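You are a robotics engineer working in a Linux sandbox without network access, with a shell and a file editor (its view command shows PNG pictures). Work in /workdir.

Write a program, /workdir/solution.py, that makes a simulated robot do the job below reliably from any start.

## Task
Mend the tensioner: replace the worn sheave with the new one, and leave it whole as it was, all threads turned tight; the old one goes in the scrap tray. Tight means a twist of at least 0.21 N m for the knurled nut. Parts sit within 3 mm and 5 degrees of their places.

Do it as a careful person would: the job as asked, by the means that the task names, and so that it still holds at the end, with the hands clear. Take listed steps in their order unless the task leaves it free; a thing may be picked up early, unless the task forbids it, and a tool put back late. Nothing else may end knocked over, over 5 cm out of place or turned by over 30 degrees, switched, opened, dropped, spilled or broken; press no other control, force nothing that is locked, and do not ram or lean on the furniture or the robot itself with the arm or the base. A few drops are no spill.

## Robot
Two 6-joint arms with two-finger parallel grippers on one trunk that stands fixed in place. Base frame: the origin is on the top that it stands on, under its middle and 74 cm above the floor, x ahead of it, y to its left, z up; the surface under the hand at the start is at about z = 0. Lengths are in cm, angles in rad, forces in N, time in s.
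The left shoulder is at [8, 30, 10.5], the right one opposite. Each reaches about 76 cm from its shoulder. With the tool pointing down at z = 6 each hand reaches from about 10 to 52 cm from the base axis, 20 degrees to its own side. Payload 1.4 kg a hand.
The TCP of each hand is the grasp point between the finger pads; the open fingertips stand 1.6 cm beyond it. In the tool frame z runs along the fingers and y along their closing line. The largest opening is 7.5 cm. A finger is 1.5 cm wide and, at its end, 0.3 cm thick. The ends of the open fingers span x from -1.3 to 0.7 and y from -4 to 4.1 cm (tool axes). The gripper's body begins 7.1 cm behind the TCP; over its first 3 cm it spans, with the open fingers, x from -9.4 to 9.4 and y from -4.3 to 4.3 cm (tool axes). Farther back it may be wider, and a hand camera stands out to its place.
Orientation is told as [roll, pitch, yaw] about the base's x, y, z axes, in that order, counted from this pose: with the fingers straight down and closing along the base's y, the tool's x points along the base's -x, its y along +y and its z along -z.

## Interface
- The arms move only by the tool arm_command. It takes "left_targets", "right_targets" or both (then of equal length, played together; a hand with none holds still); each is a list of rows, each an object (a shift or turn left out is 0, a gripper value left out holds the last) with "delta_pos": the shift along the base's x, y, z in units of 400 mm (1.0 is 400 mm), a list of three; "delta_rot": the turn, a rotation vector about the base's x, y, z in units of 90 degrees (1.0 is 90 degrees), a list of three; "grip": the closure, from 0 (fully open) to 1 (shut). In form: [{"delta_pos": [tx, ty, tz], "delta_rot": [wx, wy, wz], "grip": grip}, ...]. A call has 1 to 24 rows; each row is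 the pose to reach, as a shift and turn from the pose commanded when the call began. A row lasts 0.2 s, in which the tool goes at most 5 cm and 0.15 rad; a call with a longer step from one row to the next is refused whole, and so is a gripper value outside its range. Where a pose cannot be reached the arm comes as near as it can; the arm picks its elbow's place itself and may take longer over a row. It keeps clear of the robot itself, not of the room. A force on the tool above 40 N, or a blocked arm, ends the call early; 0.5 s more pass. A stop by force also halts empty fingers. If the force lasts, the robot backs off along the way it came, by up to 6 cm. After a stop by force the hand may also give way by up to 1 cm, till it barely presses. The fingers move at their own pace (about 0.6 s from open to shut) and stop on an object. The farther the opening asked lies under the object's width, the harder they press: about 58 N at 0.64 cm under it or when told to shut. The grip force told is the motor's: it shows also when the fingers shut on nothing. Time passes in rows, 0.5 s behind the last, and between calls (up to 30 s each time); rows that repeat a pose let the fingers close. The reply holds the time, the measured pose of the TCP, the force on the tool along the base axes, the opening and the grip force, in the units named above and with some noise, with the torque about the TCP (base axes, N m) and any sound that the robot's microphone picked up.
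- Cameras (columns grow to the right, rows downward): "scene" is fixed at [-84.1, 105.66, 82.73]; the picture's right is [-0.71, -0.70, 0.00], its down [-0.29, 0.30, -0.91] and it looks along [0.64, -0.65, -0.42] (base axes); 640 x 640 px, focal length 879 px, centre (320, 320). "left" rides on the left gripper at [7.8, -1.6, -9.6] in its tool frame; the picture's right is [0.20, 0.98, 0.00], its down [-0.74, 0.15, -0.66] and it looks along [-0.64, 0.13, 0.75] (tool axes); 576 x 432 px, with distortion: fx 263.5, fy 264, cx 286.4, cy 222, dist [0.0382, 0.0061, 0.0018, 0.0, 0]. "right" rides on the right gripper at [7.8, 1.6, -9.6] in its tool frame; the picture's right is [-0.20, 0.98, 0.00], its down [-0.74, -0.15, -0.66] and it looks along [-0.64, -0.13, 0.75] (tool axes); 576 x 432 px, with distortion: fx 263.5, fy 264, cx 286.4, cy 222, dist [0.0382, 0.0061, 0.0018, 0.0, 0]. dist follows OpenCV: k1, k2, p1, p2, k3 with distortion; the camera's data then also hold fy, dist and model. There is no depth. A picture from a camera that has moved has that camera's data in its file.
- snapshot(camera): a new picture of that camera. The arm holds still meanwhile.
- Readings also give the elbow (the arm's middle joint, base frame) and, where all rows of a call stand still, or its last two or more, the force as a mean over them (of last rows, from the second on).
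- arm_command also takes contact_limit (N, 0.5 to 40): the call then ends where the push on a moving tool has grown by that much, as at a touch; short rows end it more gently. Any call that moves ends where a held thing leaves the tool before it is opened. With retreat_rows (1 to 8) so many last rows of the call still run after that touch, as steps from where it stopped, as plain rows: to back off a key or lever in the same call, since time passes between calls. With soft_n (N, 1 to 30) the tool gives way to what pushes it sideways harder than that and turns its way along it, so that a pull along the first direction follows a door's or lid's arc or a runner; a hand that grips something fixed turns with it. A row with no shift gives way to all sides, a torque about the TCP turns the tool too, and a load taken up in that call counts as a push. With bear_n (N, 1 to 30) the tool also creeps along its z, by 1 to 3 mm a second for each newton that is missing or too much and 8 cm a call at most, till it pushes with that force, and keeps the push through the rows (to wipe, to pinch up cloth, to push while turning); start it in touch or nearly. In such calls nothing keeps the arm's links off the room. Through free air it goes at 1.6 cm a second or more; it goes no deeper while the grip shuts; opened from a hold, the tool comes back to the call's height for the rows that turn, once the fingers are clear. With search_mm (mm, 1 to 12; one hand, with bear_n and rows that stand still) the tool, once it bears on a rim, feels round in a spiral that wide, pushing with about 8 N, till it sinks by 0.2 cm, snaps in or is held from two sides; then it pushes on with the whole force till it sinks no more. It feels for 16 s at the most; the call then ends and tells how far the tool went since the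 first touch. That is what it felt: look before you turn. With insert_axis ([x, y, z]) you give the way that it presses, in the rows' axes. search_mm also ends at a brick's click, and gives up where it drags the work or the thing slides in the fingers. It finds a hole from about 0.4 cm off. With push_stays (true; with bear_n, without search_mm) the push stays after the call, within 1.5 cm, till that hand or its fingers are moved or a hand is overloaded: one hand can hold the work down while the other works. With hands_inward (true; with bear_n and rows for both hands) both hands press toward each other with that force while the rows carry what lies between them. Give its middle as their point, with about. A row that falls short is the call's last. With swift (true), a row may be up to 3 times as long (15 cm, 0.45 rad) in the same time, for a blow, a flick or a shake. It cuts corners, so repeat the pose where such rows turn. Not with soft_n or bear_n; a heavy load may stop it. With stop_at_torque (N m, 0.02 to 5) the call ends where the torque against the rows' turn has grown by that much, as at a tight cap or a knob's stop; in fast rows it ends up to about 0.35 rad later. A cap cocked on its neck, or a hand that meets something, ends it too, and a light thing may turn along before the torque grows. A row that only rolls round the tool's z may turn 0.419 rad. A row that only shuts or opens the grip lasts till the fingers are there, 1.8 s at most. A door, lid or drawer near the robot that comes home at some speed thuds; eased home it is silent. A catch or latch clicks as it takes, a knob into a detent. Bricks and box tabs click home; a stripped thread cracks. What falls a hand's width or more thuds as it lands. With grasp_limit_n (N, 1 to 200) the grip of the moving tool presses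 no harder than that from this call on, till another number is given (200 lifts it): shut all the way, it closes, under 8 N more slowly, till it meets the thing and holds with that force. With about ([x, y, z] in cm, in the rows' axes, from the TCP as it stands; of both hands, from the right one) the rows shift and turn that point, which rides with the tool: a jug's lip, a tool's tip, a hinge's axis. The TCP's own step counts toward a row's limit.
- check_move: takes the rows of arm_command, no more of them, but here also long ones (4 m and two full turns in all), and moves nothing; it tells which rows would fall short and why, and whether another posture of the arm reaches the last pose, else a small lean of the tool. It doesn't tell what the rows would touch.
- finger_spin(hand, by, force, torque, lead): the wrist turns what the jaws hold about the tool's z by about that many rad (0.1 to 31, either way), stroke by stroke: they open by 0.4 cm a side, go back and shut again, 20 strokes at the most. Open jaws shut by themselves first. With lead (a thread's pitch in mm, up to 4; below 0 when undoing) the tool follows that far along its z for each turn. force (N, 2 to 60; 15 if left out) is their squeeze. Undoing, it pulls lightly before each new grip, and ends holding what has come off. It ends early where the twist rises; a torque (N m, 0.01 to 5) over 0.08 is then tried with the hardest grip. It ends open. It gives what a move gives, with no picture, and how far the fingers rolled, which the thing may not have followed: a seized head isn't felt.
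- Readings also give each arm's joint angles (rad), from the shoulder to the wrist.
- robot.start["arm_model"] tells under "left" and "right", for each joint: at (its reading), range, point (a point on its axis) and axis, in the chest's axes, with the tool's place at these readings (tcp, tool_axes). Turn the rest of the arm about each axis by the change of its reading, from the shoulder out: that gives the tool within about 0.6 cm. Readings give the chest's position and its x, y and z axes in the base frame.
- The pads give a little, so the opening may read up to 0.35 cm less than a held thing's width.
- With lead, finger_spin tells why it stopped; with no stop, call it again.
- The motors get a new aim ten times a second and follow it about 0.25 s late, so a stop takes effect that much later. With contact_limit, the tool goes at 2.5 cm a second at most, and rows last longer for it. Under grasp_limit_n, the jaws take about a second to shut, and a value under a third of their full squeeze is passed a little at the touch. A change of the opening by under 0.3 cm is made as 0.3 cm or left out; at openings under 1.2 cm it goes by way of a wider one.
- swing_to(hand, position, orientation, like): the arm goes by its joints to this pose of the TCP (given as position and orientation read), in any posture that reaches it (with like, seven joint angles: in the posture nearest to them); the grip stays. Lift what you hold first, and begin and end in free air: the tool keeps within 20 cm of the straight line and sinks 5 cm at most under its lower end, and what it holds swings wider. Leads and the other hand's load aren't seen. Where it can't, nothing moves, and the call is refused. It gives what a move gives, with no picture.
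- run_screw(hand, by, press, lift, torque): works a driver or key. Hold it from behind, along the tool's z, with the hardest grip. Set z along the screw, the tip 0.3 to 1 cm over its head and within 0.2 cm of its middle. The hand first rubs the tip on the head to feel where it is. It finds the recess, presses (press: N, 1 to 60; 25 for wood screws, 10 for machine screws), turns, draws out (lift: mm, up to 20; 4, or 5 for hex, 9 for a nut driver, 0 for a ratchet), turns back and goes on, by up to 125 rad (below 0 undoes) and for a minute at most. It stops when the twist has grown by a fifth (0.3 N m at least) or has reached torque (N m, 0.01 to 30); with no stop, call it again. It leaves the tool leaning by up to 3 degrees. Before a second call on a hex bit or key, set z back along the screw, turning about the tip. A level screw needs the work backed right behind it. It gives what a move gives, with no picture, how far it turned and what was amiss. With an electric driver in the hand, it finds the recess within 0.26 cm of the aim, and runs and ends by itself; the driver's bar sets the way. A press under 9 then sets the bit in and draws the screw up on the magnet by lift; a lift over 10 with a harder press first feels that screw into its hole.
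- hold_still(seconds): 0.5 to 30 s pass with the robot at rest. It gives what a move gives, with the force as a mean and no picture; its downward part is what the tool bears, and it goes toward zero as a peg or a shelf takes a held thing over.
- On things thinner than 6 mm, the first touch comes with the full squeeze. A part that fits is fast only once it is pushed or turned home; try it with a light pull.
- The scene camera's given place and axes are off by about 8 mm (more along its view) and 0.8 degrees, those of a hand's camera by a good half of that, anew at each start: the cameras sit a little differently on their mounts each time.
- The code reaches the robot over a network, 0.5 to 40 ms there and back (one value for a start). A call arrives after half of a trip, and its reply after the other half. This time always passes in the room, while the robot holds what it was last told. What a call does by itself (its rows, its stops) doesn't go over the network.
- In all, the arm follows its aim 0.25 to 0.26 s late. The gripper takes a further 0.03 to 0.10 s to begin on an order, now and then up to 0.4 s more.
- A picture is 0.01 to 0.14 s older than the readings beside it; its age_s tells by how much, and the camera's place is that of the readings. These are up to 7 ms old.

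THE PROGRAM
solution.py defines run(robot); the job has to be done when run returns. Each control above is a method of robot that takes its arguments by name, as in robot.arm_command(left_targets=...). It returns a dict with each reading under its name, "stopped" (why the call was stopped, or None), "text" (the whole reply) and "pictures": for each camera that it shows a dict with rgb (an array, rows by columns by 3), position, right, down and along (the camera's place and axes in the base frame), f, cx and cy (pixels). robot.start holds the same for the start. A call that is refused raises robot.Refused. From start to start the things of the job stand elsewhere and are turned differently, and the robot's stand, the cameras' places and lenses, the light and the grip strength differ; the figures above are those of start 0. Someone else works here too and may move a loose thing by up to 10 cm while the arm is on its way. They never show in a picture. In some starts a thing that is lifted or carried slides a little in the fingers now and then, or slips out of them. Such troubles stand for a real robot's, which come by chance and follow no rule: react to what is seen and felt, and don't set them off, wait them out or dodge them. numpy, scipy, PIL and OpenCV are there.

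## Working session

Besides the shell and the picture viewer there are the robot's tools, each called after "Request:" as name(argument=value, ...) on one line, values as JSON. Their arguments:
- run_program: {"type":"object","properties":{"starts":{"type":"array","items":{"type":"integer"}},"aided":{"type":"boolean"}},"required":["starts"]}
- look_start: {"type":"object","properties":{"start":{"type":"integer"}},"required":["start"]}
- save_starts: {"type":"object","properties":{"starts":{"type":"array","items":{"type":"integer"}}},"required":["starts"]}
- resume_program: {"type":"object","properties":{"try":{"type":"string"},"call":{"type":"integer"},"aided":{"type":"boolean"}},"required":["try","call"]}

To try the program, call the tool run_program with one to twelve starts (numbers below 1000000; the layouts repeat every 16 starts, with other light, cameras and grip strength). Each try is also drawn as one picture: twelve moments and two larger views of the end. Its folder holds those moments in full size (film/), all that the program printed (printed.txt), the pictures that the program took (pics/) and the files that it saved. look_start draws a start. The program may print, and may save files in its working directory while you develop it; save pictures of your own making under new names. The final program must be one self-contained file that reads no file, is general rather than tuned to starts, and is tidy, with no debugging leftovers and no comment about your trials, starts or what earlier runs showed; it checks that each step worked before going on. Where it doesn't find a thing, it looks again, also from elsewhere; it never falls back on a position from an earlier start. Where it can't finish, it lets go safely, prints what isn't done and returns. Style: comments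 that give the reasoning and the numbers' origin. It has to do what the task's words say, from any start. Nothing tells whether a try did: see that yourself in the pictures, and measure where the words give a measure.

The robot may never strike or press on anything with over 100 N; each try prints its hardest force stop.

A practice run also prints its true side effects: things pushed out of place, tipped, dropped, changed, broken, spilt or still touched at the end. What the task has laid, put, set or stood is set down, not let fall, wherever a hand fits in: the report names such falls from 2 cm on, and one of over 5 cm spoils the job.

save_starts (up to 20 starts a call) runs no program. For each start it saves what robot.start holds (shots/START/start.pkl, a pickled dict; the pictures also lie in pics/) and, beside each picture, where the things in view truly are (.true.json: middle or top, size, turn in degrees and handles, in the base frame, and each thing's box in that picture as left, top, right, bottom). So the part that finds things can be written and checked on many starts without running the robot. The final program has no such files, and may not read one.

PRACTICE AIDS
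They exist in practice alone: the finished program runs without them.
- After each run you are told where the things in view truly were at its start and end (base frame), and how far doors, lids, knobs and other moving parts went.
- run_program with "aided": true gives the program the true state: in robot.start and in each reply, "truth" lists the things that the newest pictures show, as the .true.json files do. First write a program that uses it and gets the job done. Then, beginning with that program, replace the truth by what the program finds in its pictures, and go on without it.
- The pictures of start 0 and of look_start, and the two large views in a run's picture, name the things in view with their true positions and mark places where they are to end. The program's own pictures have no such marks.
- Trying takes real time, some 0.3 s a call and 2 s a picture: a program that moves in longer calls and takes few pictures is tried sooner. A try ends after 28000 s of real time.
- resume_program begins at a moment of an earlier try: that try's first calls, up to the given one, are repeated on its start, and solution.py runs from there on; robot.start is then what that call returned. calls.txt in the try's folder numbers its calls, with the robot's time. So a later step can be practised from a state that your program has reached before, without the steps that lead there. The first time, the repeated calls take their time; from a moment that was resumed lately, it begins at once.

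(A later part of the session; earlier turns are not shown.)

```bash
cd /workdir && wc -l src/*.py dev/*.py dev/*.sh && cat src/a_geometry.py src/b_vision.py
```

```text
    75 src/a_geometry.py
   328 src/b_vision.py
    95 src/c_shapes.py
   190 src/d_arm.py
   146 src/e_bench.py
   450 src/f_job.py
    36 dev/base.py
    54 dev/cal1.py
    54 dev/cal2.py
    66 dev/cal3.py
    12 dev/cal4.py
    72 dev/dbg.py
    24 dev/err1.py
    33 dev/err2.py
    99 dev/exp4.py
    55 dev/explore1.py
    28 dev/explore2.py
    19 dev/explore3.py
    34 dev/kin.py
    23 dev/main.py
    19 dev/mont.py
    17 dev/off.py
    32 dev/paint.py
    13 dev/rough.py
    24 dev/tri.py
   215 dev/vis0.py
     2 dev/last.sh
    19 dev/mk.sh
  2234 total
from functools import lru_cache
from itertools import product

import cv2
import numpy as np
from scipy.linalg import block_diag
from scipy.spatial import ConvexHull
from scipy.spatial.transform import Rotation

# ---------------------------------------------------------------- poses (4 x 4, cm and rad)
DEG = np.pi / 180
UP = np.array([0., 0., 1.])
DOWN = np.diag([-1., 1., -1.])      # the tool's axes at orientation [0, 0, 0]


def frame(R=np.eye(3), p=(0, 0, 0)):
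    T = np.eye(4)
    T[:3, :3], T[:3, 3] = R, p
    return T


def inv(T):
    return frame(T[:3, :3].T, -T[:3, :3].T @ T[:3, 3])


def apply(T, points):
    return np.asarray(points) @ T[:3, :3].T + T[:3, 3]


def turn(vector):
    return Rotation.from_rotvec(vector).as_matrix()


def rotvec(R):
    return Rotation.from_matrix(R).as_rotvec()


def twist(x):
    return frame(turn(x[3:]), x[:3])


def untwist(T):
    return np.r_[T[:3, 3], rotvec(T[:3, :3])]


def at(x, y, z=0., yaw=0.):
    return frame(turn([0, 0, yaw]), (x, y, z))


def gap(A, B):
    """Shift and turn, in base axes, that take pose A to pose B."""
    return np.r_[B[:3, 3] - A[:3, 3], rotvec(B[:3, :3] @ A[:3, :3].T)]


def moved(T, x):
    """Pose T shifted by x[:3] and turned about its own origin by x[3:], in base axes."""
    return frame(turn(x[3:]) @ T[:3, :3], T[:3, 3] + x[:3])


def raised(T, dz):
    return at(0, 0, dz) @ T


def yaw_of(T):
    return np.arctan2(-T[0, 1], T[1, 1])


def wrap(angle, period=2 * np.pi):
    return (angle + period / 2) % period - period / 2


def norm(v):
    return float(np.linalg.norm(v))


# ---------------------------------------------------------------- colours
TABLE, BLUE, YELLOW, BROWN, RED, BRASS, BLACK, STEEL, GREY, FINGER, HOLE = range(11)
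PAINT = np.array([
    [0, 0, -.05, .02, .025, .25],
    [-.27, -.33, -.8, .08, .08, .35],
    [.11, .36, -.3, .04, .08, .25],
    [.14, .21, -.8, .04, .06, .3],
    [.55, .26, -.85, .12, .08, .3],
    [.11, .26, -.8, .07, .08, .45],
    [0, 0, -1.6, .06, .06, .45],
    [-.01, -.03, -.6, .03, .04, .45],
    [-.01, -.03, -.65, .02, .025, .3],
    [0, 0, -1.25, .04, .04, .3],
    [.07, .15, -1.6, .08, .12, .45]])


def tone(colour):
    total = colour.sum(-1) + 0.15
    r, g, b = np.moveaxis(colour, -1, 0)
    return np.stack([(r - g) / total, ((r + g) / 2 - b) / total, np.log(total / 3.15)], -1)


def likeness(tones, material):
    paint = PAINT[material]
    off = (((tones - paint[..., :3]) / paint[..., 3:]) ** 2).sum(-1)
    return (1 + off / 5) ** -4 / paint[..., 3:].prod(-1)


# ---------------------------------------------------------------- shapes
class Solid:
    """A rigid shape, made of upright cylinders (x, y, z0, z1, radius, bore radius, material)
    and convex hulls (corners, material)."""

    def __init__(self, cylinders=(), hulls=()):
        self.cylinders = np.array(cylinders, float).reshape(-1, 7)
        self.materials = [int(m) for m in self.cylinders[:, 6]] + [m for _, m in hulls]
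        self.hulls = []
        for corners, _ in hulls:
            hull = ConvexHull(np.array(corners, float))
            planes = hull.equations
            ridges = np.array([(*np.delete(hull.simplices[i], k), i, j)
                               for i, row in enumerate(hull.neighbors) for k, j in enumerate(row)
                               if i < j and planes[i, :3] @ planes[j, :3] < 0.99999])
            self.hulls.append((np.unique(planes.round(6), axis=0), hull.points[ridges[:, :2]],
                               planes[ridges[:, 2:]]))

    def distance(self, points):
        """How far each point lies outside, at least; bores count as filled."""
        x, y, z0, z1, r = self.cylinders.T[:5, :, None]
        px, py, pz = points.T
        pieces = [np.maximum(np.hypot(px - x, py - y) - r, np.maximum(z0 - pz, pz - z1))]
        pieces += [(planes[:, :3] @ points.T + planes[:, 3:]).max(0)[None] for planes, _, _ in self.hulls]
        return np.concatenate(pieces).min(0)

    def hits(self, eye, rays):
        """How far along each ray each piece is met (inf: not at all)."""
        x, y, z0, z1, r, bore = self.cylinders.T[:6, :, None]
        ox, oy = eye[0] - x, eye[1] - y
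        flat = rays[:, 0] ** 2 + rays[:, 1] ** 2 + 1e-12
        mid = -(ox * rays[:, 0] + oy * rays[:, 1]) / flat
        half, hollow = np.sqrt(np.maximum(mid ** 2 - (ox ** 2 + oy ** 2 - np.array([r, bore]) ** 2) / flat, 0))
        ends = (np.array([z0, z1]) - eye[2]) / (rays[:, 2] + 1e-12)
        enter = np.maximum(mid - half, ends.min(0))
        enter = [np.where(abs(enter - mid) < hollow, mid + hollow, enter)]
        leave = [np.minimum(mid + half, ends.max(0))]
        for planes, _, _ in self.hulls:
            rate = planes[:, :3] @ rays.T + 1e-12
            t = -(planes[:, :3] @ eye + planes[:, 3])[:, None] / rate
            enter.append(np.where(rate < 0, t, -np.inf).max(0)[None])
            leave.append(np.where(rate > 0, t, np.inf).min(0)[None])
        enter, leave = np.concatenate(enter), np.concatenate(leave)
        return np.where((enter < leave) & (enter > 0), enter, np.inf)

    def outline(self, eye, pitch):
        """Rows (point, tangent, piece) on each piece's silhouette, `pitch` rad apart."""
        rows = []

        def line(a, b, piece):
            n = max(1, int(norm(b - a) / (pitch * norm((a + b) / 2 - eye))))
            s = (np.arange(n)[:, None] + 0.5) / n
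            rows.append(np.c_[a + s * (b - a), np.tile(np.r_[b - a, piece], (n, 1))])

        for piece, (x, y, z0, z1, r, bore, _) in enumerate(self.cylinders):
            v = eye[:2] - (x, y)
            n = max(10, int(2 * np.pi * r / (pitch * norm(eye - (x, y, z1)))))
            a = np.arange(n) * 2 * np.pi / n
            ring = np.c_[np.cos(a), np.sin(a)]
            for z, face_seen in ((z0, eye[2] < z0), (z1, eye[2] > z1)):
                for radius, c in ((r, ring[(ring @ v > r) != face_seen]),
                                  (bore, ring[((ring @ v > bore) == face_seen) & (bore > 0)])):
                    one = np.ones(len(c))
                    rows.append(np.c_[c * radius + (x, y), z * one, -c[:, 1], c[:, 0], 0 * one, piece * one])
            if norm(v) > r and z1 - z0 > 0.15:
                for side in (-1, 1):
                    a = np.arctan2(v[1], v[0]) + side * np.arccos(r / norm(v))
                    foot = np.array([x + r * np.cos(a), y + r * np.sin(a), z0])
                    line(foot, foot + (z1 - z0) * UP, piece)
        for piece, (_, ridges, faces) in enumerate(self.hulls, len(self.cylinders)):
            seen = faces[..., :3] @ eye + faces[..., 3] > 0
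            for a, b in ridges[seen[:, 0] != seen[:, 1]]:
                line(a, b, piece)
        return np.concatenate(rows)


# ---------------------------------------------------------------- pictures
class View:
    """A picture with its lens; colours are taken relative to the pale bench top."""

    def __init__(self, picture):
        rgb = picture['rgb']
        self.size = np.array(rgb.shape[1::-1])
        self.focal = np.array([picture['f'], picture.get('fy', picture['f'])])
        self.centre = np.array([picture['cx'], picture['cy']])
        self.dist = np.array(picture.get('dist', np.zeros(5)), float)
        axes = np.array([picture['right'], picture['down'], picture['along']]).T
        self.pose = frame(Rotation.from_matrix(axes).as_matrix(), picture['position'])
        some = rgb[::4, ::4].reshape(-1, 3).astype(float)
        pale = some[(np.ptp(some, axis=1) < 0.3 * some.max(1)) & (some.mean(1) > 100)]
        self.white = np.median(pale, 0) if len(pale) > 100 else np.full(3, 170.)
        self.rgb = (rgb / self.white).astype(np.float32)
        self._maps = None

    def pixels(self, points):
        """Where points, given in the camera's axes, show (OpenCV's lens model)."""
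        x, y = np.moveaxis(points[..., :2] / np.maximum(points[..., 2:], 1e-3), -1, 0)
        k1, k2, p1, p2, k3 = self.dist
        r2 = x * x + y * y
        k = 1 + r2 * (k1 + r2 * (k2 + r2 * k3))
        u = x * k + 2 * p1 * x * y + p2 * (r2 + 2 * x * x)
        v = y * k + p1 * (r2 + 2 * y * y) + 2 * p2 * x * y
        return np.stack([u, v], -1) * self.focal + self.centre

    def inside(self, uv, margin=0):
        return ((uv >= margin) & (uv <= self.size - 1 - margin)).all(-1)

    def shows(self, materials, uv, rivals):
        """0 to 1: how surely the picture at uv shows the materials, and not their rivals or anything else."""
        if self._maps is None:
            tones = tone(cv2.GaussianBlur(self.rgb, (0, 0), 1))
            self._maps = np.stack([likeness(tones, m) for m in range(len(PAINT))]).astype(np.float32)
        u, v = np.moveaxis(np.clip(uv, 0, self.size - 1).round().astype(int), -1, 0)
        like = self._maps[materials, v, u]
        return like / (like + self._maps[rivals, v, u] + 10) * self.inside(uv)


def first_hit(bodies, rays):
    """Index of the piece that each camera ray meets first; -1 for none."""
    depth = np.concatenate([solid.hits(inv(T)[:3, 3], rays @ T[:3, :3]) for solid, T in bodies])
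    return np.where(np.isfinite(depth.min(0)), depth.argmin(0), -1)


def materials_of(bodies):
    """The material of each piece, and last that of the background."""
    return np.array([m for solid, _ in bodies for m in solid.materials] + [TABLE])


class Edges:
    """The points at which bodies (solid, pose in the camera) should show a change of colour."""

    def __init__(self, view, bodies, wanted, pitch=4):
        focal = view.focal[0]
        first = np.cumsum([0] + [len(solid.materials) for solid, _ in bodies])
        rows = [np.zeros((0, 11))]
        for i in wanted:
            solid, T = bodies[i]
            o = solid.outline(inv(T)[:3, 3], pitch / focal)
            rows.append(np.c_[apply(T, o[:, :3]), o[:, 3:6] @ T[:3, :3].T, o[:, 6] + first[i],
                              np.full(len(o), i), o[:, :3]])
        rows = np.concatenate(rows)
        rows = rows[(rows[:, 2] > 1) & view.inside(view.pixels(rows[:, :3]), 4)]
        materials = materials_of(bodies)
        ray = rows[:, :3] / rows[:, 2:3]
        along = rows[:, 3:5] - ray[:, :2] * rows[:, 5:6]
        out = np.c_[-along[:, 1], along[:, 0], np.zeros(len(rows))]
        out /= focal * np.linalg.norm(out, axis=1)[:, None] + 1e-12     # one pixel across the edge
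        a, b = first_hit(bodies, ray - 0.05 * out), first_hit(bodies, ray + 0.05 * out)
        flip = b == rows[:, 6]
        out[flip] *= -1
        a, b = np.where(flip, b, a), np.where(flip, a, b)
        keep = np.flatnonzero((a == rows[:, 6]) & (materials[a] != materials[b]))
        for piece, side in ((a, -2.5), (b, 2.5)):       # a second edge this near would blur into it
            keep = keep[materials[first_hit(bodies, ray[keep] + side * out[keep])] == materials[piece[keep]]]
        self.body, self.local = rows[keep, 7].astype(int), rows[keep, 8:]
        self.inner, self.outer = materials[a[keep]], materials[b[keep]]
        self.uv = view.pixels(ray[keep])
        normal = view.pixels(ray[keep] + out[keep]) - self.uv
        self.normal = normal / np.linalg.norm(normal, axis=1)[:, None]

    def measure(self, view, reach):
        """Offsets (px) to the picture's edges within `reach`, and which of them were found."""
        if not len(self.uv):
            return np.zeros(0), np.zeros(0, bool)
        s = np.arange(-reach - 4, reach + 4.01, 0.5)
        uv = self.uv[:, None] + self.normal[:, None] * s[:, None]
        colours = cv2.remap(view.rgb, uv.astype(np.float32), None, cv2.INTER_LINEAR,
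                            borderMode=cv2.BORDER_REPLICATE)
        tones = tone(colours)
        a, b = likeness(tones, self.inner[:, None]), likeness(tones, self.outer[:, None])
        # Outside, a colour that is neither's (the leaflet, the room) counts half.
        weight = view.inside(uv) / (a + b + 3)
        a, b = np.cumsum(a * weight, 1), np.cumsum((b + 1.5) * weight, 1)
        j, n = np.arange(8, len(s) - 8), np.arange(len(uv))
        score = np.minimum(a[:, j - 1] - a[:, j - 7], b[:, j + 6] - b[:, j]) / 6
        best = (score - 0.15 * (s[j] / reach) ** 2).argmax(1)
        # The steepest change from the one side's colour to the other's gives the fraction of a pixel.
        window = colours[n[:, None], j[best, None] + np.arange(-7, 8)]
        step = window[:, 10:14].mean(1) - window[:, 1:5].mean(1)
        slope = cv2.GaussianBlur(((window[:, 2:] - window[:, :-2]) * step[:, None]).sum(-1), (5, 1), 1)
        peak = slope[:, 2:-2].argmax(1) + 2
        lo, mid, hi = slope[n, peak - 1], slope[n, peak], slope[n, peak + 1]
        fraction = np.clip((lo - hi) / np.minimum(2 * (lo + hi - 2 * mid), -1e-9), -1, 1)
        found = (score[n, best] > 0.4) & (mid >= np.maximum(lo, hi)) & (np.linalg.norm(step, axis=1) > 0.1)
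        return s[j[best]] + (peak - 6 + fraction) / 2, found


class Body:
    """A solid in a fit. Its pose is in the base frame, or in the tool's if it is `carried`.
    `spread` (6, own axes) frees the pose; one that is not `used` only hides others."""

    def __init__(self, solid, pose, carried=False, spread=None, used=True):
        self.solid, self.pose, self.carried, self.spread, self.used = solid, pose, carried, spread, used
        self.expected = self.matched = 0

    def in_camera(self, tool, mount):
        return self.solid, inv(mount) @ (self.pose if self.carried else inv(tool) @ self.pose)


def share(bodies):
    """The share of these bodies' edges that a fit found; a few edges alone prove little."""
    return sum(b.matched for b in bodies) / (sum(b.expected for b in bodies) + 5)


def fit(view, tool, doubt, mount, bodies, reaches, start=None):
    """Gauss-Newton fit of the tool's pose (covariance `doubt`, base axes) and of the free bodies to
    the picture's edges, sought within fewer pixels each round. Gives the pose and its covariance."""
    free = [b for b in bodies if b.spread is not None]
    priors = [tool] + [b.pose for b in free]
    axes = np.kron(np.eye(2), tool[:3, :3])
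    stiff = block_diag(np.linalg.inv(axes.T @ doubt @ axes), *[np.diag(1 / b.spread ** 2) for b in free])
    wanted = [i for i, b in enumerate(bodies) if b.used]
    tool = tool if start is None else start
    for reach in reaches:
        edges = Edges(view, [b.in_camera(tool, mount) for b in bodies], wanted)
        offset, found = edges.measure(view, reach)
        seen = edges.uv + edges.normal * offset[:, None]
        fixed = ~np.array([b.carried for b in bodies])[edges.body]
        for _ in range(4):
            T = np.array([b.in_camera(tool, mount)[1] for b in bodies])[edges.body]
            P = np.einsum('nij,nj->ni', T[:, :3, :3], edges.local) + T[:, :3, 3]
            miss = ((view.pixels(P) - seen) * edges.normal).sum(1)
            slope = np.c_[edges.normal, -(edges.normal * P[:, :2]).sum(1) / P[:, 2]] * view.focal[0] / P[:, 2:]
            g = slope @ mount[:3, :3].T
            columns = [-np.c_[g, np.cross(apply(mount, P), g)] * fixed[:, None]]
            g = np.einsum('nij,ni->nj', T[:, :3, :3], slope)
            columns += [np.c_[g, np.cross(edges.local, g)] * (edges.body == bodies.index(b))[:, None] for b in free]
            J = np.hstack(columns)
            # Neighbouring points err together, so each counts as if it were good to 1 px only.
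            weight = found / (1 + (miss / (reach / 4)) ** 2)
            drift = np.concatenate([untwist(inv(a) @ b) for a, b in zip(priors, [tool] + [b.pose for b in free])])
            H = J.T @ (J * weight[:, None]) + stiff
            x = -np.linalg.solve(H, J.T @ (weight * miss) + stiff @ drift).reshape(-1, 6)
            tool = tool @ twist(x[0])
            for b, step in zip(free, x[1:]):
                b.pose = b.pose @ twist(step)
    for i, b in enumerate(bodies):
        own = edges.body == i
        b.expected, b.matched = own.sum(), (own & found & (abs(miss) < 1.2)).sum()
    DBG.fit(view, edges, -miss, found, seen)
    return tool, axes @ np.linalg.inv(H)[:6, :6] @ axes.T


def rough_turn(view, edges, reach=50):
    """The turn of the camera that lays the edges roughly between their colours."""
    if len(edges.uv) < 10:
        return np.eye(3)
    grid = np.mgrid[-reach:reach + 1:2, -reach:reach + 1:2].reshape(2, -1).T
    best = []
    for roll in np.arange(-6, 7, 3) * DEG:
        score = 1
        for side, material, rival in ((-3, edges.inner, edges.outer), (3, edges.outer, edges.inner)):
            uv = (edges.uv + side * edges.normal - view.centre) @ turn(roll * UP)[:2, :2].T + view.centre
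            score = score * view.shows(material, uv + grid[:, None], rival)
        score = score.mean(1)
        best.append((score.max(), roll, *(grid[score.argmax()] / view.focal)))
    _, roll, du, dv = max(best)
    return (turn([-dv, du, 0]) @ turn(roll * UP)).T


# ---------------------------------------------------------------- searching a picture
CELL = 0.5
GROUND = np.moveaxis(np.mgrid[0:56:CELL, -56:56:CELL], 0, -1)     # all that the hands can reach


def level(view, camera, known, z):
    """The cells of GROUND at height z: their pixels, and the material of the known body that
    their rays meet (TABLE for none)."""
    rays = apply(inv(camera), np.dstack([GROUND, np.full(GROUND.shape[:2], z)]))
    uv = view.pixels(rays)
    shown = view.inside(uv) & (rays[..., 2] > 1) & (np.hypot(rays[..., 0], rays[..., 1]) < 1.5 * rays[..., 2])
    uv[~shown] = -1
    expected = np.full(shown.shape, TABLE)
    expected[shown] = materials_of(known)[first_hit(known, rays[shown])]
    return uv, expected


def sightings(view, camera, known, kind, z):
    """Likely poses, best first, of a thing of this kind lying on a level at height z: patches of its
    colour and size, ringed by another colour, that no known body accounts for."""
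    uv, expected = level(view, camera, known, z + 0.6 * kind.height)
    evidence = np.minimum(view.shows(kind.paint, uv, expected), view.shows(kind.paint, uv, TABLE))
    evidence *= (expected != kind.paint) & (expected != FINGER)
    n = int((kind.radius + 2.5) / CELL)
    cells = np.mgrid[-n:n + 1, -n:n + 1].reshape(2, -1).T * CELL
    yaws = np.arange(0, 1 if kind.round else 180, 6) * DEG
    score = []
    for yaw in yaws:
        outside = kind.margin(cells @ turn(yaw * UP)[:2, :2]).reshape(2 * n + 1, -1)
        core, ring = outside < 0, (outside > 0.6) & (outside < 1.8)
        score.append(cv2.filter2D(evidence, -1, core / core.sum() - ring / ring.sum(), borderType=cv2.BORDER_CONSTANT))
    score = np.array(score)
    for _ in range(4):
        k, *cell = np.unravel_index(score.argmax(), score.shape)
        if score.max() < 0.2:
            return
        centre = GROUND[tuple(cell)]
        yield at(*centre, z, yaws[k])
        alike = abs(wrap(yaws - yaws[k], np.pi)) < 50 * DEG
        score[alike[:, None, None] & (np.linalg.norm(GROUND - centre, axis=-1) < kind.half.min() + 1.5)] = 0
```

```bash
cd /workdir && cat src/c_shapes.py src/d_arm.py
```

```text
# ---------------------------------------------------------------- the parts' drawings
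# All sizes were measured on the parts with the hand cameras. A part's origin is the middle of its
# underside, and the fingers close along its y.
POST_Y = 5.5
STACK_Z = (1.83, 4.22, 5.16, 7.53)      # seats of sheave, spacer, sheave, spacer on each post
BAR_Z, NUT_Z = 8.47, 9.46
SHOULDER_Z, STUD_TOP = 8.5, 10.57       # where a post's shaft ends, and where its thread does
TRAY_FLOOR = 0.4


def box(hx, hy, z0, z1, x=0., y=0.):
    return [(x + a * hx, y + b * hy, z) for a in (-1, 1) for b in (-1, 1) for z in (z0, z1)]


class Kind:
    """What things of one kind share. `half` is the footprint: (radius,) or (half length, half width).
    The fingers take it where it is `width` wide, with their tips at height `tips` and the middle of
    the touch at height `pads`. Below the height `mouth` it has found its way onto a post."""

    def __init__(self, solid, paint, half, height, width=0., tips=0., pads=0., mouth=0.):
        self.solid, self.paint, self.half, self.height = solid, paint, np.array(half), height
        self.width, self.tips, self.pads, self.mouth = width, tips, pads, mouth
        self.round, self.radius = len(half) == 1, norm(half)
        self.opening = width + 1.6      # leaves 0.8 a side, over twice the arm's lag
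        grid = np.mgrid[-10:10.1:0.5, -10:10.1:0.5].reshape(2, -1).T
        rim = grid[abs(self.margin(grid) + 0.2) < 0.3]
        self.skin = np.array([(x, y, z) for x, y in rim[::2] for z in (0, height)])

    def margin(self, xy):
        """How far points lie outside the footprint."""
        return np.hypot(*xy.T) - self.radius if self.round else (abs(xy) - self.half).max(1)

    def grip(self, tilt):
        """The hand's pose in the part's frame. It leans about the closing line, so the pads stay upright."""
        R = turn([0, -tilt, 0]) @ DOWN
        z = self.tips + TIP * np.cos(tilt) + FINGER_CUTS[0][0] * np.sin(tilt)
        return frame(R, (-(R @ [-0.1, 0, (z - self.pads) / np.cos(tilt)])[0], 0, z))


def sheave_kind(paint):
    # The rim is wider than the fingers open, so a sheave is taken by its hub.
    solid = Solid([(0, 0, .04, .25, 4.5, 0, paint), (0, 0, 1.03, 1.22, 4.5, 0, paint), (0, 0, 0, 1.23, 3.9, 0, paint),
                   (0, 0, .01, 2.36, 1.78, 0, paint), (0, 0, 2.36, 2.362, 1.2, 0, STEEL)])
    return Kind(solid, paint, (4.5,), 2.36, 3.6, 1.5, 1.9, SHOULDER_Z - .5)


def tray_kind():
    walls = [[(s * (7.5 - dx), t * (6.75 - dy), z) for dx, dy in cut for t in (-1, 1) for z in (0, 3.2)]
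             for s in (-1, 1) for cut in [((0, .9), (.25, .25), (.5, .5))]]
    walls += [[(t * (7.5 - dx), s * (6.75 - dy), z) for dy, dx in cut for t in (-1, 1) for z in (0, 3.2)]
              for s in (-1, 1) for cut in [((0, .9), (.25, .25), (.5, .5))]]
    return Kind(Solid([], [(corners, GREY) for corners in walls + [box(7.1, 6.35, 0, TRAY_FLOOR)]]), GREY, (7.5, 6.75), 3.2)


SHEAVE, WORN, TRAY = sheave_kind(YELLOW), sheave_kind(BROWN), tray_kind()
SPACER = Kind(Solid([(0, 0, 0, .92, 1.34, .85, BLACK)]), BLACK, (1.34,), .92, 2.7, .22, .55, SHOULDER_Z - .45)
NUT = Kind(Solid([(0, 0, 0, .53, .8, 0, BRASS), (0, 0, .53, 1.38, 1.46, 0, BRASS), (0, 0, 1.38, 1.382, .42, 0, HOLE)]),
           BRASS, (1.46,), 1.38, 2.85, .42, .95, STUD_TOP - .2)
BAR = Kind(Solid([], [(box(7.49, 1.49, 0, .97), RED)]), RED, (7.49, 1.49), .97, 3., .2, .55, STUD_TOP - .5)
PLATE = Kind(Solid(
    [(a * 4.9, b * 10.4, 1.2, top, r, 0, STEEL) for a in (-1, 1) for b in (-1, 1) for top, r in ((1.3, .65), (1.58, .46))]
    + [(0, b * POST_Y, 1.2, top, r, 0, STEEL) for b in (-1, 1) for top, r in ((SHOULDER_Z - .1, .75), (STUD_TOP, .4))],
    [(box(5.98, 11.48, .15, 1.) + box(5.78, 11.28, 0, 1.2), BLUE)]), BLUE, (6, 11.5), 1.2)

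# The mast, the arms' feet and their mounting plates, as far out as the robot itself refuses to go.
ROBOT = Solid([(0, 0, 0, 60, 5.5, 0, GREY)] + [(6, y, 0, 14, 6.2, 0, GREY) for y in (-30, 30)],
              [(box(4, 10.5, 0, .5, 6, y), GREY) for y in (-30, 30)])

# Cuts through a finger, from the tip up: near x, far x, z, then its outer and inner face at the near
# and at the far edge (from the pad's plane).
FINGER_CUTS = [(.62, -.59, 1.49, .27, 0, .27, 0), (.63, -2.89, -1.2, .74, .06, .36, .06),
               (.64, -4.1, -2.5, 1.27, .37, .67, .17), (.65, -5.8, -4.88, 2.25, .45, 1., .05),
               (.65, -6., -5.6, 2.45, .6, 2., .6)]
TIP = 1.5


def finger_cuts(opening, side):
    return [[(x, side * (opening / 2 + t), z) for x, t in ((near, a), (near, b), (far, c), (far, d))]
            for near, far, z, a, b, c, d in FINGER_CUTS]


@lru_cache(64)
def hand_solids(opening):
    """The fingers' ends, whose outline is sharp, and the rest of the gripper, in the tool's frame."""
    sides = [finger_cuts(opening, side) for side in (-1, 1)]
    return (Solid([], [(cuts[i] + cuts[i + 1], FINGER) for cuts in sides for i in (0, 1)]),
            Solid([], [(sum(cuts[2:], []), FINGER) for cuts in sides] + [(box(3.2, 7.2, -9, -5.6, x=-2.6), FINGER)]))


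def hand_skin(opening):
    """Points on the fingers and on the gripper's body (its stated size), in the tool's frame."""
    body = [(x, y, -7.1) for x in np.linspace(-9.4, 9.4, 9) for y in np.linspace(-4.3, 4.3, 5)]
    return np.array([p for side in (-1, 1) for cut in finger_cuts(opening, side) for p in cut] + body)


# ---------------------------------------------------------------- an arm
JOINTS = [0, 1, 3, 4, 5, 6]     # the third reading is no joint of these arms
# The hand is not where the motors say. The error is taken as linear in 24 faults, here with their
# likely sizes: each joint's offset and scale, and a shift and turn of the tool and of the arm's foot.
FAULTS = np.repeat([.035, .015, .2, .01, .7, .02], [6, 6, 3, 3, 3, 3])
PLAY = np.repeat([.08, .004], 3)        # what these leave unexplained from one picture to the next


class Mishap(Exception):
    """Something went otherwise than planned; the part in hand is tried again."""


class Arm:
    """Poses are true ones, except `read` and `aim`, which are as the motors tell and take them."""

    def __init__(self, robot, name):
        self.robot, self.name, self.inward = robot, name, -1 if name == 'left' else 1
        start = robot.start
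        model, chest = start['arm_model'][name], np.array(start['chest position'])
        self.home, self.limits = np.array(model['at'])[JOINTS], np.array(model['range'])[JOINTS]
        self.points, self.axes = np.array(model['point'])[JOINTS] + chest, np.array(model['axis'])[JOINTS]
        self.axes /= np.linalg.norm(self.axes, axis=1)[:, None]
        self.tool = frame(Rotation.from_matrix(np.array(model['tool_axes']).T).as_matrix(), model['tcp'] + chest)
        self.foot = self.points[0, :2]
        self.faults, self.fault_doubt, self.residue = np.zeros(len(FAULTS)), np.diag(FAULTS ** 2), np.zeros(6)
        self.held, self.resting = None, False
        self.note(start)
        self.aim = self.read
        self.view = View(start['pictures'][name])
        self.told_mount = self.mount = inv(self.read) @ self.view.pose
        self.mount_share = 0
        self.fit_mount()

    def note(self, reply):
        n = self.name
        self.read = frame(Rotation.from_euler('xyz', reply[n + '_orientation']).as_matrix() @ DOWN, reply[n + '_position'])
        self.joints = np.array(reply[n + '_joint angles'])[JOINTS]
        self.opening, self.torque = reply[n + '_grip_width'], reply[n + '_ft_torque'][2]

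    def snapshot(self):
        self.view = View(self.robot.snapshot(camera=self.name)['pictures'][self.name])
        self.read, self.residue = self.view.pose @ inv(self.told_mount), np.zeros(6)

    def hand_bodies(self):
        return [Body(solid, np.eye(4), carried=True, used=False) for solid in hand_solids(round(self.opening, 1))]

    def fit_mount(self):
        """Finds where the camera really sits from how it sees the fingers; the clearest picture counts."""
        tips, rest = hand_solids(self.opening)
        bodies = [Body(tips, np.eye(4)), Body(rest, np.eye(4), used=False)]
        doubt = np.diag(np.repeat([.5, .003], 3) ** 2)
        mount, _ = fit(self.view, self.told_mount, doubt, np.eye(4), bodies, (45, 30, 15, 6, 3, 2))
        if share(bodies) > self.mount_share:
            self.mount, self.mount_share = mount, share(bodies)

    # -- kinematics
    def forward(self, q):
        """The tool's pose at these joint angles, and its Jacobian."""
        T, columns = np.eye(4), []
        for point, axis, R in zip(self.points, self.axes, turn(self.axes * (q - self.home)[:, None])):
            columns.append((apply(T, point), T[:3, :3] @ axis))
            T = T @ frame(R, point - R @ point)
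        T = T @ self.tool
        point, axis = np.array(columns).transpose(1, 0, 2)
        return T, np.c_[np.cross(axis, T[:3, 3] - point), axis].T

    def solve(self, T):
        """Joint angles for a pose, by damped least squares; None if there are none."""
        scale = np.repeat([1, 20], 3)       # a turn counts as at the end of a 20 cm hand
        q = self.home.copy()
        q[0], q[5] = self.heading(T[:, 3]) * self.axes[0, 2], self.spin(T) * self.axes[5, 2]
        for _ in range(20):
            now, J = self.forward(q)
            miss, J = gap(now, T) * scale, J * scale[:, None]
            if norm(miss) < 0.02:
                return q
            step = np.linalg.solve(J.T @ J + 0.5 * np.eye(6), J.T @ miss)
            q += step * min(1, 0.4 / abs(step).max())
        return None

    def reaches(self, T):
        """Whether a pose leaves every joint 0.04 rad for corrections."""
        q = self.solve(self.as_read(T)) if 13 < self.radius(T[:, 3]) < 54 else None
        return q is not None and np.minimum(q - self.limits[:, 0], self.limits[:, 1] - q).min() > 0.04

    def radius(self, point):
        return norm(point[:2] - self.foot)

    def heading(self, point):
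        return np.arctan2(*(point[:2] - self.foot)[::-1])

    def spin(self, T):
        return wrap(yaw_of(T) - self.heading(T[:, 3]))

    def outlook(self, heading, radius):
        """A pose from which the camera sees the bench, with the fingers 2.5 cm above all on it."""
        return at(*self.foot, 0, heading) @ frame(turn([0, -6 * DEG, 0]) @ DOWN, (radius, 0, 15))

    # -- the error of the readings, learnt from the pictures by a Kalman filter
    def levers(self, q):
        """How each fault shifts and turns the tool."""
        T, J = self.forward(q)
        foot = np.eye(6)
        foot[:3, 3:] = np.cross(np.eye(3), T[:3, 3] - np.r_[self.foot, 0]).T
        return np.hstack([J, J * (q - self.home), np.kron(np.eye(2), T[:3, :3]), foot])

    def error(self, q):
        return self.levers(q) @ self.faults + self.residue

    @property
    def pose(self):
        return moved(self.read, self.error(self.joints))

    @property
    def doubt(self):
        A = self.levers(self.joints)
        return A @ self.fault_doubt @ A.T + np.diag(PLAY ** 2)

    def learn(self, pose, doubt):
        """Takes in the pose and covariance that a fit has made of `self.pose` and `self.doubt`."""
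        A, error, before = self.levers(self.joints), gap(self.read, pose), self.doubt
        gain = self.fault_doubt @ A.T @ np.linalg.inv(before)
        self.faults = self.faults + gain @ (error - A @ self.faults)
        self.fault_doubt = self.fault_doubt - gain @ (before - doubt) @ gain.T
        self.residue = error - A @ self.faults

    def as_read(self, T):
        q = self.solve(moved(T, -self.error(self.joints)))
        return moved(T, -self.error(self.joints if q is None else q))

    # -- moves
    def send(self, aims, opening=None, **options):
        """Plays aims as rows. Tells whether they ran out; only a stop that was asked for is no mishap."""
        grip = {} if opening is None else {'grip': float(np.clip(1 - opening / 7.5, 0, 1))}
        for i in range(0, len(aims), 24):
            steps = [gap(self.aim, T) for T in aims[i:i + 24]]
            rows = [{'delta_pos': (x[:3] / 40).tolist(), 'delta_rot': (x[3:] / (90 * DEG)).tolist(), **grip} for x in steps]
            try:
                reply = self.robot.arm_command(**{self.name + '_targets': rows}, **options)
            except self.robot.Refused as refusal:
                raise Mishap(f'a move was refused: {refusal}')
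            self.note(reply)
            trouble = reply['stopped'] or ('out of reach' if 'out of reach' in reply['text'] else None)
            self.aim = self.read if trouble else aims[i:i + 24][-1]
            DBG.sent(self, reply, aims[i:i + 24][-1], options)
            if trouble and options and 'torque' in trouble:
                return False
            if trouble:
                raise Mishap(f'the {self.name} arm stopped: {trouble}')
        return True

    def line(self, aim, step=1.5):
        """Goes straight to an aim, `step` cm a row at most."""
        x = gap(self.aim, aim)
        n = int(max(norm(x[:3]) / step, norm(x[3:]) / 0.1)) + 1
        self.send([moved(self.aim, x * k / n) for k in range(1, n + 1)] + [aim])

    def go(self, T, step=1.5):
        self.line(self.as_read(T), step)

    def steer(self, T, step=0.7):
        """Moves the aim by what the hand is off a pose, but never over 1.2 cm (12 N) beyond it."""
        goal = self.as_read(T)
        beyond = gap(self.read, self.aim)
        beyond[:3] *= min(1, 1.2 / (norm(beyond[:3]) + 1e-9))
        self.line(moved(goal, beyond), step)

    def off(self, T):
        """How far the hand is from a pose; a turn counts as at the end of the tie bar's 5.5 cm."""
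        x = gap(self.pose, T)
        return max(norm(x[:2]), abs(x[2]) / 1.5, POST_Y * norm(x[3:]))

    def cross(self, T, opening=None):
        """Goes to a far pose: straight, but no nearer to the arm's foot than the nearer end is."""
        a, b = self.aim, self.as_read(T)
        yaws = [self.heading(P[:, 3]) + self.spin(P) for P in (a, b)]
        leans = [at(0, 0, 0, -yaw) @ frame(P[:3, :3]) for yaw, P in zip(yaws, (a, b))]
        least = min(self.radius(a[:, 3]), self.radius(b[:, 3]))
        n = int(max(norm(gap(a, b)[:3]) / 2.2, (abs(yaws[1] - yaws[0]) + norm(gap(*leans))) / 0.11)) + 1
        aims = []
        for s in np.arange(1, n + 1) / n:
            p = (1 - s) * a[:3, 3] + s * b[:3, 3]
            p[:2] = self.foot + (p[:2] - self.foot) * max(1, least / self.radius(p))
            aims.append(at(*p, (1 - s) * yaws[0] + s * yaws[1]) @ moved(leans[0], s * gap(*leans)))
        self.send(aims + [b], opening)

    def grip(self, opening):
        self.send([self.aim], opening)
```

```bash
cd /workdir && cat src/e_bench.py
```

```text
# ---------------------------------------------------------------- what is on the bench
# How far a thing may be off its last known pose (cm and rad, own axes).
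LYING = np.array([.5, .5, .001, .0001, .0001, .1])
ON_POST = np.array([.02, .02, .3, .002, .002, .002])
IN_HAND = np.array([.15, .03, .15, .01, .04, .01])      # the pads fix y, but let it slide and swing
FINE, WIDE = (8, 4, 2, 2), (24, 14, 8, 4, 2, 2)         # px within which edges are sought, round by round


class Thing:
    """`pose` is in the base frame, in the tool's while the thing is held, and None while it is missing.
    A `mounted` thing is on the tensioner, so that the hand's pose can be taken from it."""

    def __init__(self, name, kind, seat=None):
        self.name, self.kind, self.seat = name, kind, seat
        self.pose, self.mounted, self.last = seat, seat is not None, None
        self.seen = False

    def lose(self, where):
        self.pose, self.mounted, self.last = None, False, where


class Bench:
    """Keeps track of the things and of the hands by fitting their drawings to the hand cameras' pictures."""

    def __init__(self):
        self.new, self.tray = Thing('new sheave', SHEAVE), Thing('scrap tray', TRAY)
        self.things = []
        self.bare = np.zeros(GROUND.shape[:2], bool)

    def assemble(self, pose):
        self.plate, self.bar = Thing('plate', PLATE, pose), Thing('tie bar', BAR, pose @ at(0, 0, BAR_Z, 90 * DEG))
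        self.nuts, self.stacks = [], []
        for side, y in (('right', -POST_Y), ('left', POST_Y)):
            self.nuts.append(Thing(f'{side} nut', NUT, pose @ at(0, y, NUT_Z)))
            self.stacks.append([Thing(f'{side} {name}', kind, pose @ at(0, y, z)) for name, kind, z in zip(
                ('lower sheave', 'lower spacer', 'upper sheave', 'upper spacer'), (SHEAVE, SPACER) * 2, STACK_Z)])
        self.things = [self.plate, self.bar, self.new, self.tray] + self.nuts + self.stacks[0] + self.stacks[1]

    def bodies(self, arm, free=()):
        """All known things as bodies. Loose ones may have been moved, so they count only when freed."""
        bodies = {}
        for t in self.things:
            if t.pose is not None:
                held = t is arm.held
                spread = IN_HAND if held else None if t not in free else ON_POST if t.mounted else LYING
                bodies[t] = Body(t.kind.solid, t.pose, held, spread, t.mounted or spread is not None)
        return bodies

    def known(self, arm):
        """The known things and the hand, as the camera has them."""
        return [b.in_camera(arm.pose, arm.mount) for b in [*self.bodies(arm).values(), *arm.hand_bodies()]]

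    def register(self, arm, free, doubt, rough):
        """Fits the arm's picture. Gives the hand's pose, its covariance and the bodies."""
        bodies = self.bodies(arm, free)
        everything, start = [*bodies.values(), *arm.hand_bodies()], None
        if rough:
            fixed = [i for i, t in enumerate(bodies) if t.mounted]
            R = rough_turn(arm.view, Edges(arm.view, self.known(arm), fixed, pitch=8))
            start = arm.pose @ arm.mount @ frame(R) @ inv(arm.mount)
        return *fit(arm.view, arm.pose, doubt, arm.mount, everything, WIDE if rough else FINE, start), bodies

    def look(self, arm, *free):
        """Takes a picture and updates the hand, what it holds and the `free` things, marking each as seen or not."""
        arm.snapshot()
        doubt = arm.doubt
        unsure = np.trace(doubt[3:, 3:]) > (1.2 * DEG) ** 2     # over 5 px: too far for the fine search
        for rough in (unsure, True):
            pose, left, bodies = self.register(arm, free, doubt, rough)
            fixed = [b for t, b in bodies.items() if t.mounted]
            agrees = share(fixed) > 0.55 or sum(b.expected for b in fixed) < 60
            if agrees:
                break
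            arm.fault_doubt = arm.fault_doubt + np.diag((0.2 * FAULTS) ** 2)
            doubt = arm.doubt
        DBG.look(arm, pose, left, bodies, free)
        if not agrees:
            raise Mishap('the tensioner does not look as expected')
        arm.learn(pose, left)
        for t, b in bodies.items():
            if b.spread is not None:
                t.seen = share([b]) > 0.45
                if t.seen:
                    t.pose = moved(t.pose, np.r_[0, 0, b.pose[2, 3] - t.pose[2, 3], 0, 0, 0]) if t.mounted else b.pose

    def spot_tensioner(self, arm):
        """Seeks the red bar in a new picture and fits the whole tensioner round it. Gives the hand's
        position in the tensioner's frame."""
        arm.snapshot()
        hand = [b.in_camera(arm.pose, arm.mount) for b in arm.hand_bodies()]
        yaw = yaw_of(self.plate.pose) if self.things else 0     # its two ends are alike
        for bar in sightings(arm.view, arm.pose @ arm.mount, hand, BAR, BAR_Z):
            self.assemble(at(*bar[:2, 3], 0, yaw + wrap(yaw_of(bar) - 90 * DEG - yaw, np.pi)))
            pose, _, bodies = self.register(arm, (), np.diag(np.repeat([2, .08], 3) ** 2), True)
            DBG.look(arm, pose, _, bodies, ())
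            if share(bodies.values()) > 0.6 and sum(b.matched for b in bodies.values()) > 150:
                return (inv(self.plate.pose) @ pose)[:2, 3]
            self.assemble(at(0, 0, 0, yaw))
        return None

    def anchor(self, seen, read):
        """Places the tensioner by the two hands' positions, which the motors tell far better than their angles."""
        yaw = np.arctan2(*(read[1] - read[0])[::-1]) - np.arctan2(*(seen[1] - seen[0])[::-1])
        self.assemble(at(*np.mean(read, 0), 0, yaw) @ at(*-np.mean(seen, 0)))

    def brownness(self, arm, sheaves):
        """For each sheave, how many of its edge points are brown, less those that are yellow."""
        order = list(self.bodies(arm))
        edges = Edges(arm.view, self.known(arm), [order.index(t) for t in sheaves])
        inside = edges.uv - 3 * edges.normal
        vote = arm.view.shows(BROWN, inside, YELLOW) - arm.view.shows(YELLOW, inside, BROWN)
        return np.array([vote[edges.body == order.index(t)].sum() for t in sheaves])

    def note_bare(self, arm):
        uv, expected = level(arm.view, arm.pose @ arm.mount, self.known(arm), 0)
        self.bare |= (expected == TABLE) & (arm.view.shows(TABLE, uv, GREY) > 0.5)

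    def spot(self, arm, thing):
        """Seeks a missing thing in the arm's picture: on the bench, and on whatever it may have fallen on."""
        known = self.known(arm)
        for pose in sightings(arm.view, arm.pose @ arm.mount, known, thing.kind, 0):
            body = Body(thing.kind.solid, pose, spread=2 * LYING)
            others = [*self.bodies(arm).values(), *arm.hand_bodies()]
            for b in others:
                b.used, b.spread = False, None
            fit(arm.view, arm.pose, np.eye(6) * 1e-8, arm.mount, [body] + others, WIDE[1:])
            DBG.spot(arm, thing, pose, body)
            if share([body]) > 0.6:
                thing.pose = body.pose
                if thing.last is not None:      # of its two like ends, the one that is turned less
                    turned = yaw_of(thing.pose) - yaw_of(thing.last)
                    thing.pose = thing.pose @ at(0, 0, 0, wrap(turned, np.pi) - turned)
                return True
        return False

    def clearance(self, points, but):
        """How near points come to the known things, but for one."""
        return min(t.kind.solid.distance(apply(inv(t.pose), points)).min()
                   for t in self.things if t.pose is not None and t is not but)

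    def is_bare(self, kind, pose):
        """Whether a thing would have 2.5 cm of free bench round it."""
        under = kind.margin(apply(inv(pose), np.c_[GROUND.reshape(-1, 2), np.zeros(self.bare.size)])[:, :2]) < 1.5
        return self.bare.ravel()[under].mean() > 0.97
```

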